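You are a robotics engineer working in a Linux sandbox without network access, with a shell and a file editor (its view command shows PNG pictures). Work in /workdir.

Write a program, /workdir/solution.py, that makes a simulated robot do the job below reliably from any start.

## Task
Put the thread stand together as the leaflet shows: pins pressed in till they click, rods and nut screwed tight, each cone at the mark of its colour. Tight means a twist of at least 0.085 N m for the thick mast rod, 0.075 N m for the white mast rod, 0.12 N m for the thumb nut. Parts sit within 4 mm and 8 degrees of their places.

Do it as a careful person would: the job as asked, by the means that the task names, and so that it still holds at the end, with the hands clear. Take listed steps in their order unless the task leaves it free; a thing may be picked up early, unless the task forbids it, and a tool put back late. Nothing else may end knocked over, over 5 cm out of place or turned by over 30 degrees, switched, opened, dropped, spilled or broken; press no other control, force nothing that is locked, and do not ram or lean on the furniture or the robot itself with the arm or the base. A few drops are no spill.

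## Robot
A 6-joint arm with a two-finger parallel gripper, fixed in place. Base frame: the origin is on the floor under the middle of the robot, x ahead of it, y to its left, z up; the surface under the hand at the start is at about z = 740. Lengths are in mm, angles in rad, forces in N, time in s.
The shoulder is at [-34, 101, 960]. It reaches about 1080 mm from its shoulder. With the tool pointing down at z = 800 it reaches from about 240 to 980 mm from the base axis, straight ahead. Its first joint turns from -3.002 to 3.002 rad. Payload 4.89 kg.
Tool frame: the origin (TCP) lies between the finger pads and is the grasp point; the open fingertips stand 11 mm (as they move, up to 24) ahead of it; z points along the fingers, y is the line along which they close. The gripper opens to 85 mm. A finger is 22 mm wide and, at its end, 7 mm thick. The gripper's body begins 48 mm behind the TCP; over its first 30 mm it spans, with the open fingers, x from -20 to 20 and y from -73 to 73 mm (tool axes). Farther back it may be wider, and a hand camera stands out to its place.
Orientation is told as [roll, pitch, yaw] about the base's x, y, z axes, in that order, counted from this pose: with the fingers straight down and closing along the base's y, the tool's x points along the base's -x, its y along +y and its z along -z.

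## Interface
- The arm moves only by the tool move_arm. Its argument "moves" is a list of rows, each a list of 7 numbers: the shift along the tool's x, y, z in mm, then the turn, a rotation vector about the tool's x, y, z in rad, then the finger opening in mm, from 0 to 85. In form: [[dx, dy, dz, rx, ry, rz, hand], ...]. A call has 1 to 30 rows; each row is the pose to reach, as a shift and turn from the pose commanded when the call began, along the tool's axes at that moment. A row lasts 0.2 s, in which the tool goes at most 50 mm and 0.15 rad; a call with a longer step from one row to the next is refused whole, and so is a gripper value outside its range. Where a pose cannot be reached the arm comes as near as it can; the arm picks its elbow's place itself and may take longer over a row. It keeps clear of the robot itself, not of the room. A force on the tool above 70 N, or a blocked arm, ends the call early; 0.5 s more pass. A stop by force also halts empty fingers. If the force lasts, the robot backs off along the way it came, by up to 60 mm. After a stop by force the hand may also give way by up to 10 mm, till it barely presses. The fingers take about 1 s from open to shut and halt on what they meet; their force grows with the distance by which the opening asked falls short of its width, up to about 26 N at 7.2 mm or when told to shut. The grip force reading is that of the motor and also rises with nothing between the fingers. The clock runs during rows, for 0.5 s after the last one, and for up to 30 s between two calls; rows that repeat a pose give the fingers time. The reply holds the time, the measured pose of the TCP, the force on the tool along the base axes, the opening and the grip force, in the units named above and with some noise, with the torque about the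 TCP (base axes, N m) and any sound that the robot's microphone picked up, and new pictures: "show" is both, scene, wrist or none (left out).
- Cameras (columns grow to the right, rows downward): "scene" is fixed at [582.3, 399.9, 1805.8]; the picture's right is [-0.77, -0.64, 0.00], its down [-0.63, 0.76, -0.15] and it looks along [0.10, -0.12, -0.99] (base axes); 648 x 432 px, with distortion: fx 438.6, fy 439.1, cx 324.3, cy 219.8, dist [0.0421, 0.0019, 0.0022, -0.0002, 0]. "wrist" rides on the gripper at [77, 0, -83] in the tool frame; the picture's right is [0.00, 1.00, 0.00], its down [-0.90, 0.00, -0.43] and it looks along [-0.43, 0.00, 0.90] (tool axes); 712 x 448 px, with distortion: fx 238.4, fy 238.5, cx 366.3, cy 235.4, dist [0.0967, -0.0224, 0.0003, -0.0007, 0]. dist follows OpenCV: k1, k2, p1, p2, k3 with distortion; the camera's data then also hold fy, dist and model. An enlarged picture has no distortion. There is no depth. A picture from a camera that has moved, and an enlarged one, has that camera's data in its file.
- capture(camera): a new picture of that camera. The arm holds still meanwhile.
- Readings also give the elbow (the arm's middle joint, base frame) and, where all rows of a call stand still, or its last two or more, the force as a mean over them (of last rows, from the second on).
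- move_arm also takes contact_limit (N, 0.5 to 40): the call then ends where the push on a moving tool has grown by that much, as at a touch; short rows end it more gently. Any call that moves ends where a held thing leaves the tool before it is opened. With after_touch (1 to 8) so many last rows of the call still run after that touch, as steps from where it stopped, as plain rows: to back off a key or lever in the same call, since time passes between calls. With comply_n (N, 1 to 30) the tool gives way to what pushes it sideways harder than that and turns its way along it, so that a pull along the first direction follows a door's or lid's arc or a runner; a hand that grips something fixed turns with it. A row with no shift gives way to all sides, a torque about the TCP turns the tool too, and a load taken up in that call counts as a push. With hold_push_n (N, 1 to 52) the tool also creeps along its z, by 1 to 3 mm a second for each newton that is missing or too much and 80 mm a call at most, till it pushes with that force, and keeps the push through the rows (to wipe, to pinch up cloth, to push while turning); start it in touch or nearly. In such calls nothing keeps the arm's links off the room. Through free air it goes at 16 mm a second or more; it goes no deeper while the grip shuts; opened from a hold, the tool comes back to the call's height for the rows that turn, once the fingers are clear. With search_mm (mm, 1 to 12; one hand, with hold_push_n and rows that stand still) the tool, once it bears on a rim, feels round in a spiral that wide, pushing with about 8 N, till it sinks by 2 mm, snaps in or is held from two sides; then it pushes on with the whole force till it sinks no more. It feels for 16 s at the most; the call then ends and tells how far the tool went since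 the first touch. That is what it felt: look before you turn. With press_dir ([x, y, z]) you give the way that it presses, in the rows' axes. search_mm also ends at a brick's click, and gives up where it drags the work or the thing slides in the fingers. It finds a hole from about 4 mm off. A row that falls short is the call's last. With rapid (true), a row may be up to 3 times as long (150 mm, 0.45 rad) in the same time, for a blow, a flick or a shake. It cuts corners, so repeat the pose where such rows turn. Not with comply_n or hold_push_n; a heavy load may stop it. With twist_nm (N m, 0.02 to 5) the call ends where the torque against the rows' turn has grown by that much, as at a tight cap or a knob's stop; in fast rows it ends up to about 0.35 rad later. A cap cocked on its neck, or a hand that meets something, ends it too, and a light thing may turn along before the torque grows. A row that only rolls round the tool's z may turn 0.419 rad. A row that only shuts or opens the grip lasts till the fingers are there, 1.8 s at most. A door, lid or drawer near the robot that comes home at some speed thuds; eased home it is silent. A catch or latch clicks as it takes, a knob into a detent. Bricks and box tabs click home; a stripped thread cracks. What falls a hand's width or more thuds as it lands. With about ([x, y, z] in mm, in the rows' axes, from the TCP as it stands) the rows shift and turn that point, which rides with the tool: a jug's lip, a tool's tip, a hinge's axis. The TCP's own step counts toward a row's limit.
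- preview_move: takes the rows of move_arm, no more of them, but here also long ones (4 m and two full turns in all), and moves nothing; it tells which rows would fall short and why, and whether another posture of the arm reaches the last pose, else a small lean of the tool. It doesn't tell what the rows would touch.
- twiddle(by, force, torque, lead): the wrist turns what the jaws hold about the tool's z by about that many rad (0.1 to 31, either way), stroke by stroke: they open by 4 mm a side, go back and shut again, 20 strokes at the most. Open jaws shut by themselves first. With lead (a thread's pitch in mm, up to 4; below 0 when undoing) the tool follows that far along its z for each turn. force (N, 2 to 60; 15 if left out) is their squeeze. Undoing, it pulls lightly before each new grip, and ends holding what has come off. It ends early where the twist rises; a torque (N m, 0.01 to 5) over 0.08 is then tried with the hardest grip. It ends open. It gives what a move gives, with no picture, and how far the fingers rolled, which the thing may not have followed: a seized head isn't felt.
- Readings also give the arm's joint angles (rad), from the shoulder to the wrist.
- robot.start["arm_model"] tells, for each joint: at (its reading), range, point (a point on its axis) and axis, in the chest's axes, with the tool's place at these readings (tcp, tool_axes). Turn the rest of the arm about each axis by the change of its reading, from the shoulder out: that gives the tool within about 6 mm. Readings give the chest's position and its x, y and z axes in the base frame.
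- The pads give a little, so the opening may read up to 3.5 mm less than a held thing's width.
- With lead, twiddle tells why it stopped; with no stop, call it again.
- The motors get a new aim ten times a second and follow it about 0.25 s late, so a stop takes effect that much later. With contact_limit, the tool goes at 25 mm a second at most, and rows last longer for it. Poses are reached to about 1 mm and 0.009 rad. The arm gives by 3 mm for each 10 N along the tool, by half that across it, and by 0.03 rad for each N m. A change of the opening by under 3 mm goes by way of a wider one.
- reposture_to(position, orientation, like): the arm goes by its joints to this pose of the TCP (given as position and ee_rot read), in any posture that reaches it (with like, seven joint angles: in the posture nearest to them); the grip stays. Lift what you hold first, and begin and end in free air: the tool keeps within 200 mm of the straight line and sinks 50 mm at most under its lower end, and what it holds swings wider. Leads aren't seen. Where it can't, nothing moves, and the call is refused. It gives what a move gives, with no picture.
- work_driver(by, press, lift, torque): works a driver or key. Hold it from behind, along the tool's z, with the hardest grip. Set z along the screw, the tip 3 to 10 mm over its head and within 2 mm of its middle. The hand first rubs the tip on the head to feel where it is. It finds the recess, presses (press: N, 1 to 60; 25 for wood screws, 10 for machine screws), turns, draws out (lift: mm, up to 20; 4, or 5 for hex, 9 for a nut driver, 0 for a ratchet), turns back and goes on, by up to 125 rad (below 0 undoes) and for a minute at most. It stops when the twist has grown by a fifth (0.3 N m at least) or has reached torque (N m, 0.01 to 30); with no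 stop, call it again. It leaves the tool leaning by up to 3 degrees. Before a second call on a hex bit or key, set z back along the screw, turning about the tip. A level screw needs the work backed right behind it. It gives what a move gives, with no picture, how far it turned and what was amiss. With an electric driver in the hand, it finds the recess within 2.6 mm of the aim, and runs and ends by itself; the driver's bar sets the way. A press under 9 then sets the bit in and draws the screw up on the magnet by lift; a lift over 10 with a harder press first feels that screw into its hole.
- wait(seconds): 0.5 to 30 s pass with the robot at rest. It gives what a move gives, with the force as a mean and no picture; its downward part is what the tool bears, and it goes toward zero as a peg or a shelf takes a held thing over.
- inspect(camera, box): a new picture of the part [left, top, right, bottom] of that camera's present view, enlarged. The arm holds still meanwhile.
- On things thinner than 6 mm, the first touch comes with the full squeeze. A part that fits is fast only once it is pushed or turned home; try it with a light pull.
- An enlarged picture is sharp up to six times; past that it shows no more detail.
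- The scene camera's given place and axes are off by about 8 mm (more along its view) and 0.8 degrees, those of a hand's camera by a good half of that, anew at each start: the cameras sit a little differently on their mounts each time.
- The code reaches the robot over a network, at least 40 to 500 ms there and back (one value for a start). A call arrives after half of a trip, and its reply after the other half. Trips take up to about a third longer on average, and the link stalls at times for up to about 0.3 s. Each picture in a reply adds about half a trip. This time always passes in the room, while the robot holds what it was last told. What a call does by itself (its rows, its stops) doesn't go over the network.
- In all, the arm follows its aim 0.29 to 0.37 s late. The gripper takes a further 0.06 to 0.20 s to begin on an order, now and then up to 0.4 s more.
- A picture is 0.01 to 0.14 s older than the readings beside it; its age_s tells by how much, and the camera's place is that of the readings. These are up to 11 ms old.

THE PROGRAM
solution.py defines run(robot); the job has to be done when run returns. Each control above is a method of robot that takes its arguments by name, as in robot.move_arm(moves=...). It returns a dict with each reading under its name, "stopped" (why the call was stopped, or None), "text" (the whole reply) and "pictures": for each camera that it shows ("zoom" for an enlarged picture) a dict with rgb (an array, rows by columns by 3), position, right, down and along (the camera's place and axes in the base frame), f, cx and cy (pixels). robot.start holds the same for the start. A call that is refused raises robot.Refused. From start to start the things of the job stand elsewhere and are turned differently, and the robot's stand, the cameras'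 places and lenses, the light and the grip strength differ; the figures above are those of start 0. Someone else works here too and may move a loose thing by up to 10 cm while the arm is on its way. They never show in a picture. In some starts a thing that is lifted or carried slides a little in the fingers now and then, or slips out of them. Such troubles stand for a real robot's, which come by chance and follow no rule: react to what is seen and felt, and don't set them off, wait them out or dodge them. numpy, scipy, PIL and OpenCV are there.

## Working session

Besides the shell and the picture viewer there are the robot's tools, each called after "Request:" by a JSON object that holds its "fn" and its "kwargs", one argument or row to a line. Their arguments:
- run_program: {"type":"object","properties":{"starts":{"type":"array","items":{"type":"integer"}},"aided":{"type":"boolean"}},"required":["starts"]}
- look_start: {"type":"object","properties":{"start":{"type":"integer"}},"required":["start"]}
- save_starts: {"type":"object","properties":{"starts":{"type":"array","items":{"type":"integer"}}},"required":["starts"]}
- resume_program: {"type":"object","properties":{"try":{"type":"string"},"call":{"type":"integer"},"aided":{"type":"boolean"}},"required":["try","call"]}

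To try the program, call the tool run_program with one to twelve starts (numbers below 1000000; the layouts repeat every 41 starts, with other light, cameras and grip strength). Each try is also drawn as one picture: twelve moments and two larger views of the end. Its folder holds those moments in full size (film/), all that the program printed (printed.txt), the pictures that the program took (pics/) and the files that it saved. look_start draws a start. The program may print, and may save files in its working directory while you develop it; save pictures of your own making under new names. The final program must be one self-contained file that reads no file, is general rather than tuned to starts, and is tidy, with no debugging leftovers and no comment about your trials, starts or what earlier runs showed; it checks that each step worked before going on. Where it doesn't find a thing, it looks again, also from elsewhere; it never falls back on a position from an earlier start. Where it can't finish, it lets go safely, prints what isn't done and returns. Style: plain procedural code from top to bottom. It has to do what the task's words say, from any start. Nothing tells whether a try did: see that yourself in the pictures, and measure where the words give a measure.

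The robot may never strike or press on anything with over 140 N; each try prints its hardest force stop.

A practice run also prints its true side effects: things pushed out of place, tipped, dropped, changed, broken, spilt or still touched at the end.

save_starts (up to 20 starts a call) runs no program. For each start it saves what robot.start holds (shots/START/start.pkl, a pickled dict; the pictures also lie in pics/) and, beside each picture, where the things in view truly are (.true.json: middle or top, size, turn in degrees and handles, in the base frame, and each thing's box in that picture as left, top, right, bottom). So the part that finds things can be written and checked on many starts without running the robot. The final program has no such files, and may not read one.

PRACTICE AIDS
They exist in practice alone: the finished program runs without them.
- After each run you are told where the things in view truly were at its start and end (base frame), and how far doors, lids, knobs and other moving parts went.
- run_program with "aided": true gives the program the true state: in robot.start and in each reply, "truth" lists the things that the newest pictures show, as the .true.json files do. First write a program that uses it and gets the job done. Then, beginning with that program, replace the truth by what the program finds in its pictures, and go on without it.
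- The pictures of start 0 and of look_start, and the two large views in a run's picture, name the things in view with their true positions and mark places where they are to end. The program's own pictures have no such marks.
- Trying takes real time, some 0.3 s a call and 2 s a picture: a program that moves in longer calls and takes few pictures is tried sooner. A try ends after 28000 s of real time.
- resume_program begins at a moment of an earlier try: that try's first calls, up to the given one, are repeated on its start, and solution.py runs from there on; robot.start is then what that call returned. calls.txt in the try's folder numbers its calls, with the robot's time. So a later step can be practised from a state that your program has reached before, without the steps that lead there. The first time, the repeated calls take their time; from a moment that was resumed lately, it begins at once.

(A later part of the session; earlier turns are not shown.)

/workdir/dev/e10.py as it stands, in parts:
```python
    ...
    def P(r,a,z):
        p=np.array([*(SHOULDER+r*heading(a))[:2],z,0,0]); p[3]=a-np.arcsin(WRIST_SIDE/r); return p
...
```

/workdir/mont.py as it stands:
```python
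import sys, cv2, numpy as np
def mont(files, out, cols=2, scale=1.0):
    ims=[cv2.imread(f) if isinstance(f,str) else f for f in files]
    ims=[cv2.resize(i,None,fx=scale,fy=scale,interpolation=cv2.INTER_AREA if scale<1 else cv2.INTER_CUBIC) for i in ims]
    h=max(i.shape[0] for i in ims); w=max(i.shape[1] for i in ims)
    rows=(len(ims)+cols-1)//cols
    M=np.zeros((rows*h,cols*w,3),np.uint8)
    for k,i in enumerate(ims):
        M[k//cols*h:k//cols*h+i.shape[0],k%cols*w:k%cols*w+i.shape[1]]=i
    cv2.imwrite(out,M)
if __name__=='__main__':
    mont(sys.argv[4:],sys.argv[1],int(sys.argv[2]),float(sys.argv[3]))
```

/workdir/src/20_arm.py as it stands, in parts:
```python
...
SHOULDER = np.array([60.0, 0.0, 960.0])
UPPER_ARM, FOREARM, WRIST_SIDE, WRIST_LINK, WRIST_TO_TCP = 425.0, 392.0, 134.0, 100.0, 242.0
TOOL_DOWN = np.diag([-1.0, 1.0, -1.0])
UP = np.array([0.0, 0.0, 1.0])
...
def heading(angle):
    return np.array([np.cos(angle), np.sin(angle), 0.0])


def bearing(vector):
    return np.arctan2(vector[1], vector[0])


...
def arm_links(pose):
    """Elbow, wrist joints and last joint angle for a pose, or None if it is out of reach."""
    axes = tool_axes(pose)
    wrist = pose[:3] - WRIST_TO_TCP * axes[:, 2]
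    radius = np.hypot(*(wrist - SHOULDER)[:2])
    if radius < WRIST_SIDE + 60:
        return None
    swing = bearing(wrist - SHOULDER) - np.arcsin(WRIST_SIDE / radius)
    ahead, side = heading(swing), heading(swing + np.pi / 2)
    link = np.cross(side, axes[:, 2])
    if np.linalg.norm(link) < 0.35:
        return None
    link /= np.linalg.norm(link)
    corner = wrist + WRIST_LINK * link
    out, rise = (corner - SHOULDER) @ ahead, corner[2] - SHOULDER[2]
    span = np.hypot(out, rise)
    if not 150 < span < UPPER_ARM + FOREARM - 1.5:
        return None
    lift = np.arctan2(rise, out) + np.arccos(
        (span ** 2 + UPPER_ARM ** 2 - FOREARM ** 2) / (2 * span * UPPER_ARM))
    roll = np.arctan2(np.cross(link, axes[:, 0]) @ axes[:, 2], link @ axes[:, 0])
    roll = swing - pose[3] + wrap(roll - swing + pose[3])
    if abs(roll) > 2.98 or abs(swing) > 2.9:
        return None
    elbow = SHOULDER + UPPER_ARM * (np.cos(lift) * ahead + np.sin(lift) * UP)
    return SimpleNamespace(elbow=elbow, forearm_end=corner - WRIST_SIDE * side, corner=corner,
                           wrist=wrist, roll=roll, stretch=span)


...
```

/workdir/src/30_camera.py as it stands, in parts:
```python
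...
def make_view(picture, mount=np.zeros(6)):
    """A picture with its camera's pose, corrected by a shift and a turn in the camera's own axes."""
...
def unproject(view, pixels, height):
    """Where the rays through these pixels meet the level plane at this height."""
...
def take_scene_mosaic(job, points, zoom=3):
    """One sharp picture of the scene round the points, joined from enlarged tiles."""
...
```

```bash
cd /workdir && cat > dev/dv.py <<'EOF'
"""dev helper: exec the source pieces"""
import glob, pickle, json, sys, os, time
sys.path.insert(0,'/workdir')
for f in sorted(glob.glob('/workdir/src/*.py')):
    exec(compile(open(f).read(), f, 'exec'))
np.set_printoptions(precision=2, suppress=True, linewidth=170)
from mont import mont
def load_pic(path):
    c=json.load(open(path[:-4]+'.json'))
    for k in ('position','right','down','along'): c[k]=np.array(c[k],float)
    c['rgb']=cv2.imread(path)[...,::-1].copy(); return c
EOF
python3 -c "
exec(open('dev/dv.py').read())
for s in (6,14):
    print(s)
    for p,t in pickle.load(open(f'runs/014_start{s}/pole.pkl','rb')):
        L=arm_links(p); o=p[:2]-[60,0]
        print(round(np.hypot(*o)),p[2],round(bearing(o),2),'swing',round(p[3],2),np.round(L.elbow) if L else None,t[8:40])
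"
```

```text
6
300 770.0 -1.51 swing -1.97 [  44.  -38. 1383.] the arm would meet the robot's b
360 770.0 -1.48 swing -1.86 [  35.  -84. 1376.] the arm would meet the robot's b
420 770.0 -1.64 swing -1.96 [  11. -118. 1365.] the arm would meet the robot's b
500 770.0 -1.63 swing -1.9 [   3. -167. 1346.] the arm would meet the robot's b
580 770.0 -1.73 swing -1.96 [ -26. -207. 1321.] the arm would meet the robot's b
680 770.0 -1.86 swing -2.06 [ -71. -248. 1280.]  the arm would meet the robot's 
300 880.0 -1.5 swing -1.96 [ 115.  132. 1360.] the arm would meet the robot's b
360 880.0 -1.49 swing -1.87 [  78.   58. 1381.] the arm would meet the robot's b
420 880.0 -1.59 swing -1.91 [  58.   -7. 1385.] the arm would meet the robot's b
500 880.0 -1.74 swing -2.01 [  24.  -76. 1377.] the arm would meet the robot's b
580 880.0 -1.67 swing -1.9 [  11. -143. 1357.] the arm would meet the robot's b
680 880.0 -1.77 swing -1.97 [ -28. -210. 1319.]  the arm would meet the robot's 
800 880.0 -2.02 swing -2.19 [-123. -258. 1244.]  the arm would meet the robot's 
300 1040.0 -1.49 swing -1.95 [ 143.  205. 1323.] the arm would meet the robot's b
360 1040.0 -1.5 swing -1.88 [ 106.  143. 1357.] the arm would meet the robot's b
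420 1040.0 -1.56 swing -1.88 [  85.   78. 1377.] the arm would meet the robot's b
500 1040.0 -1.74 swing -2.01 [  59.   -3. 1385.] the arm would meet the robot's b
580 1040.0 -1.77 swing -2.0 [  25.  -76. 1377.]  the arm would meet the robot's 
680 1040.0 -1.73 swing -1.93 [  -3. -168. 1345.] the arm would meet the robot's b
800 1040.0 -1.92 swing -2.09 [ -87. -258. 1264.] the arm would meet the robot's b
300 880.0 1.15 swing 0.69 [ -50.  -91. 1360.] the arm would meet the robot's b
360 880.0 2.02 swing 1.64 [  64.  -60. 1381.] the arm would meet the robot's b
420 880.0 2.42 swing 2.1 [  56.    6. 1385.] the arm would meet the robot's b
300 1040.0 1.0 swing 0.54 [-130. -113. 1323.] the arm would meet the robot's b
360 1040.0 1.02 swing 0.64 [ -61.  -90. 1357.] the arm would meet the robot's b
420 1040.0 1.78 swing 1.46 [  51.  -82. 1377.] the arm would meet the robot's b
500 1040.0 2.34 swing 2.07 [  58.    3. 1385.] the arm would meet the robot's b
14
300 770.0 -1.51 swing -1.97 [  44.  -38. 1383.] the arm would meet the robot's b
360 770.0 -1.48 swing -1.86 [  35.  -84. 1376.] the arm would meet the robot's b
420 770.0 -1.64 swing -1.96 [  11. -118. 1365.] the arm would meet the robot's b
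500 770.0 -1.63 swing -1.9 [   3. -167. 1346.] the arm would meet the robot's b
580 770.0 -1.73 swing -1.96 [ -26. -207. 1321.] the arm would meet the robot's b
680 770.0 -1.86 swing -2.06 [ -71. -248. 1280.]  the arm would meet the robot's 
300 880.0 -1.5 swing -1.96 [ 115.  132. 1360.] the arm would meet the robot's b
360 880.0 -1.49 swing -1.87 [  78.   58. 1381.] the arm would meet the robot's b
420 880.0 -1.59 swing -1.91 [  58.   -7. 1385.] the arm would meet the robot's b
500 880.0 -1.74 swing -2.01 [  24.  -76. 1377.] the arm would meet the robot's b
580 880.0 -1.67 swing -1.9 [  11. -143. 1357.] the arm would meet the robot's b
680 880.0 -1.77 swing -1.97 [ -28. -210. 1319.]  the arm would meet the robot's 
800 880.0 -2.02 swing -2.19 [-123. -258. 1244.]  the arm would meet the robot's 
300 1040.0 -1.49 swing -1.95 [ 143.  205. 1323.] the arm would meet the robot's b
360 1040.0 -1.5 swing -1.88 [ 106.  143. 1357.] the arm would meet the robot's b
420 1040.0 -1.56 swing -1.88 [  85.   78. 1377.] the arm would meet the robot's b
500 1040.0 -1.74 swing -2.01 [  59.   -3. 1385.] the arm would meet the robot's b
580 1040.0 -1.77 swing -2.0 [  25.  -76. 1377.]  the arm would meet the robot's 
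680 1040.0 -1.73 swing -1.93 [  -3. -168. 1345.] the arm would meet the robot's b
800 1040.0 -1.92 swing -2.09 [ -87. -258. 1264.] the arm would meet the robot's b
300 880.0 1.15 swing 0.69 [ -50.  -91. 1360.] the arm would meet the robot's b
360 880.0 2.02 swing 1.64 [  64.  -60. 1381.] the arm would meet the robot's b
420 880.0 2.42 swing 2.1 [  56.    6. 1385.] the arm would meet the robot's b
300 1040.0 1.0 swing 0.54 [-130. -113. 1323.] the arm would meet the robot's b
360 1040.0 1.02 swing 0.64 [ -61.  -90. 1357.] the arm would meet the robot's b
420 1040.0 1.78 swing 1.46 [  51.  -82. 1377.] the arm would meet the robot's b
500 1040.0 2.34 swing 2.07 [  58.    3. 1385.] the arm would meet the robot's b
```

```bash
cd /workdir && python3 -c "
exec(open('dev/dv.py').read())
D=[arm_links(p) for p,t in pickle.load(open('runs/014_start6/pole.pkl','rb'))]
def seg(p,a,b):
    p,a,b=p[:2],a[:2],b[:2]; t=np.clip((p-a)@(b-a)/((b-a)@(b-a)),0,1); return np.linalg.norm(p-a-t*(b-a))
def res(x):
    out=[]
    for L in D:
        side=(L.corner-L.forearm_end)/134
        out.append(min(seg(x,L.elbow,L.forearm_end)-x[2], seg(x,L.elbow+x[4]*side,L.elbow+134*side)-x[3]))
    return np.array(out)
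for x0 in ([-90,-130,70,90,0],[-120,-150,90,120,0],[-60,-140,50,70,-20]):
    s=least_squares(res,x0); print(s.x, s.fun)
def res2(x): return np.array([seg(x,L.elbow,L.forearm_end)-x[2] for L in D])
s=least_squares(res2,[-90,-130,80]); print(s.x,s.fun)
"
```

```text
[ -79.23 -166.97   72.27  104.19   32.92] [  2.01  13.28  -7.79   5.24  -5.49  -1.3    3.44  11.28   2.51 -17.53   4.87  -5.53   6.99   4.89   9.27   8.6  -17.53 -15.81  -0.28   5.34  -2.07  -6.09   3.79  -0.02
  -0.52  -4.57   3.68]
[ -79.09 -166.91   72.18  104.05   32.88] [  1.95  13.26  -7.8    5.22  -5.47  -1.18   3.38  11.25   2.49 -17.54   4.85  -5.51   7.19   4.84   9.24   8.57 -17.54 -15.82  -0.3    5.49  -2.03  -6.02   3.85   0.09
  -0.46  -4.5    3.73]
[ -79.24 -167.1    72.22  104.43   33.2 ] [  2.09  13.3   -7.78   5.25  -5.51  -1.44   3.52  11.3    2.52 -17.53   4.88  -5.56   6.75   4.97   9.29   8.62 -17.53 -15.81  -0.27   5.16  -1.97  -6.19   3.69   0.14
  -0.39  -4.67   3.57]
[ -80.92 -125.71   99.85] [-19.35  -0.86 -17.97  -6.52  -1.77  22.37 -17.67  -2.47  -9.57 -25.98  -7.65  -0.46  38.79 -15.98  -4.09  -4.63 -25.98 -24.57 -10.92  32.8  -53.37  59.25  90.61 -63.92
 -58.66  38.75  89.82]
```

```bash
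cd /workdir && python3 - <<'EOF'
s=open('src/20_arm.py').read()
s=s.replace("""TOOL_DOWN =""","""ROBOT_POLE = np.array([-80.0, -167.0, 960.0])
TOOL_DOWN =""")
s=s.replace("""    if abs(roll) > 2.98 or abs(swing) > 2.9:
        return None
    elbow = SHOULDER + UPPER_ARM * (np.cos(lift) * ahead + np.sin(lift) * UP)
""","""    if abs(roll) > 2.98 or not -2.3 < swing < 2.0:
        return None
    elbow_out = UPPER_ARM * np.cos(lift)
    pole_out, pole_side = (ROBOT_POLE - SHOULDER) @ ahead, (ROBOT_POLE - SHOULDER) @ side
    if (np.hypot(max(elbow_out - pole_out, pole_out - out, 0), pole_side) < 88
            or np.hypot(elbow_out - pole_out, max(33 - pole_side, pole_side - WRIST_SIDE, 0)) < 120):
        return None
    elbow = SHOULDER + elbow_out * ahead + UPPER_ARM * np.sin(lift) * UP
""")
open('src/20_arm.py','w').write(s)
EOF
cat > dev/mkdata.py <<'EOF'
exec(open('/workdir/dev/dv.py').read())
out={}
for d in sorted(glob.glob('runs/013_start*')):
    s=int(d.split('start')[1]); fs=sorted(glob.glob(d+'/pics/*.png')); P=[(os.path.basename(f),load_pic(f)) for f in fs]
    st=pickle.load(open(f'shots/{s}/start.pkl','rb'))
    scene=[p for n,p in P if 'scene' in n][1]
    tiles=[p for n,p in P if 'zoom' in n and p['position'][2]>1400]
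    rest=[(n,p) for n,p in P[2:] if p['position'][2]<1400]
    it=iter(tiles)
    robot=SimpleNamespace(start=st, inspect=lambda **k:{'pictures':{'zoom':next(it)}})
    job=SimpleNamespace(robot=robot,scene_mount=np.zeros(6))
    v=make_view(st['pictures']['scene']); middle=unproject(v,v.middle,740)[0]
    ring=np.array([middle+560*heading(a) for a in np.linspace(0,6.28,24)])
    m=take_scene_mosaic(job,ring).given
    out[s]=dict(scene=scene,mosaic=m,cal=[p for n,p in rest[:5]],parts=[(rest[i][1],rest[i+1][1]) for i in range(5,len(rest)-1,2)],truth=json.load(open(f'shots/{s}/pics/000_scene.true.json'))['things'])
    print(s,m['rgb'].shape,len(out[s]['parts']), 'dist' in scene, 'dist' in rest[5][1])
for s in (0,3):
    d=pickle.load(open(f'runs/010_start{s}/data.pkl','rb'))
    out[s]=dict(scene=d['scene']['pictures']['scene'],mosaic=d['mosaic'],cal=[p for p,r in d['cal']],parts=[],truth=d['scene']['truth'])
pickle.dump(out,open('tmp/ds.pkl','wb'))
mont([out[s]['mosaic']['rgb'][...,::-1] for s in (1,2,5,6,7,8,12,13,17,19)],'tmp/a.png',4,0.36)
mont([z['rgb'][...,::-1] for f,z in out[5]['parts']],'tmp/b.png',3,0.8)
EOF
python3 dev/mkdata.py; cat mont.py
```

```text
1 (1254, 1578, 3) 11 True True
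12 (1185, 1392, 3) 11 True True
13 (1230, 1326, 3) 11 True True
17 (1254, 1515, 3) 11 True True
19 (1260, 1536, 3) 11 True True
2 (1203, 1251, 3) 11 True True
5 (1212, 1395, 3) 11 True True
6 (1296, 1590, 3) 11 True True
7 (1272, 1374, 3) 11 True True
8 (1296, 1461, 3) 11 True True
import sys, cv2, numpy as np
def mont(files, out, cols=2, scale=1.0):
    ims=[cv2.imread(f) if isinstance(f,str) else f for f in files]
    ims=[cv2.resize(i,None,fx=scale,fy=scale,interpolation=cv2.INTER_AREA if scale<1 else cv2.INTER_CUBIC) for i in ims]
    h=max(i.shape[0] for i in ims); w=max(i.shape[1] for i in ims)
    rows=(len(ims)+cols-1)//cols
    M=np.zeros((rows*h,cols*w,3),np.uint8)
    for k,i in enumerate(ims):
        M[k//cols*h:k//cols*h+i.shape[0],k%cols*w:k%cols*w+i.shape[1]]=i
    cv2.imwrite(out,M)
if __name__=='__main__':
    mont(sys.argv[4:],sys.argv[1],int(sys.argv[2]),float(sys.argv[3]))
```

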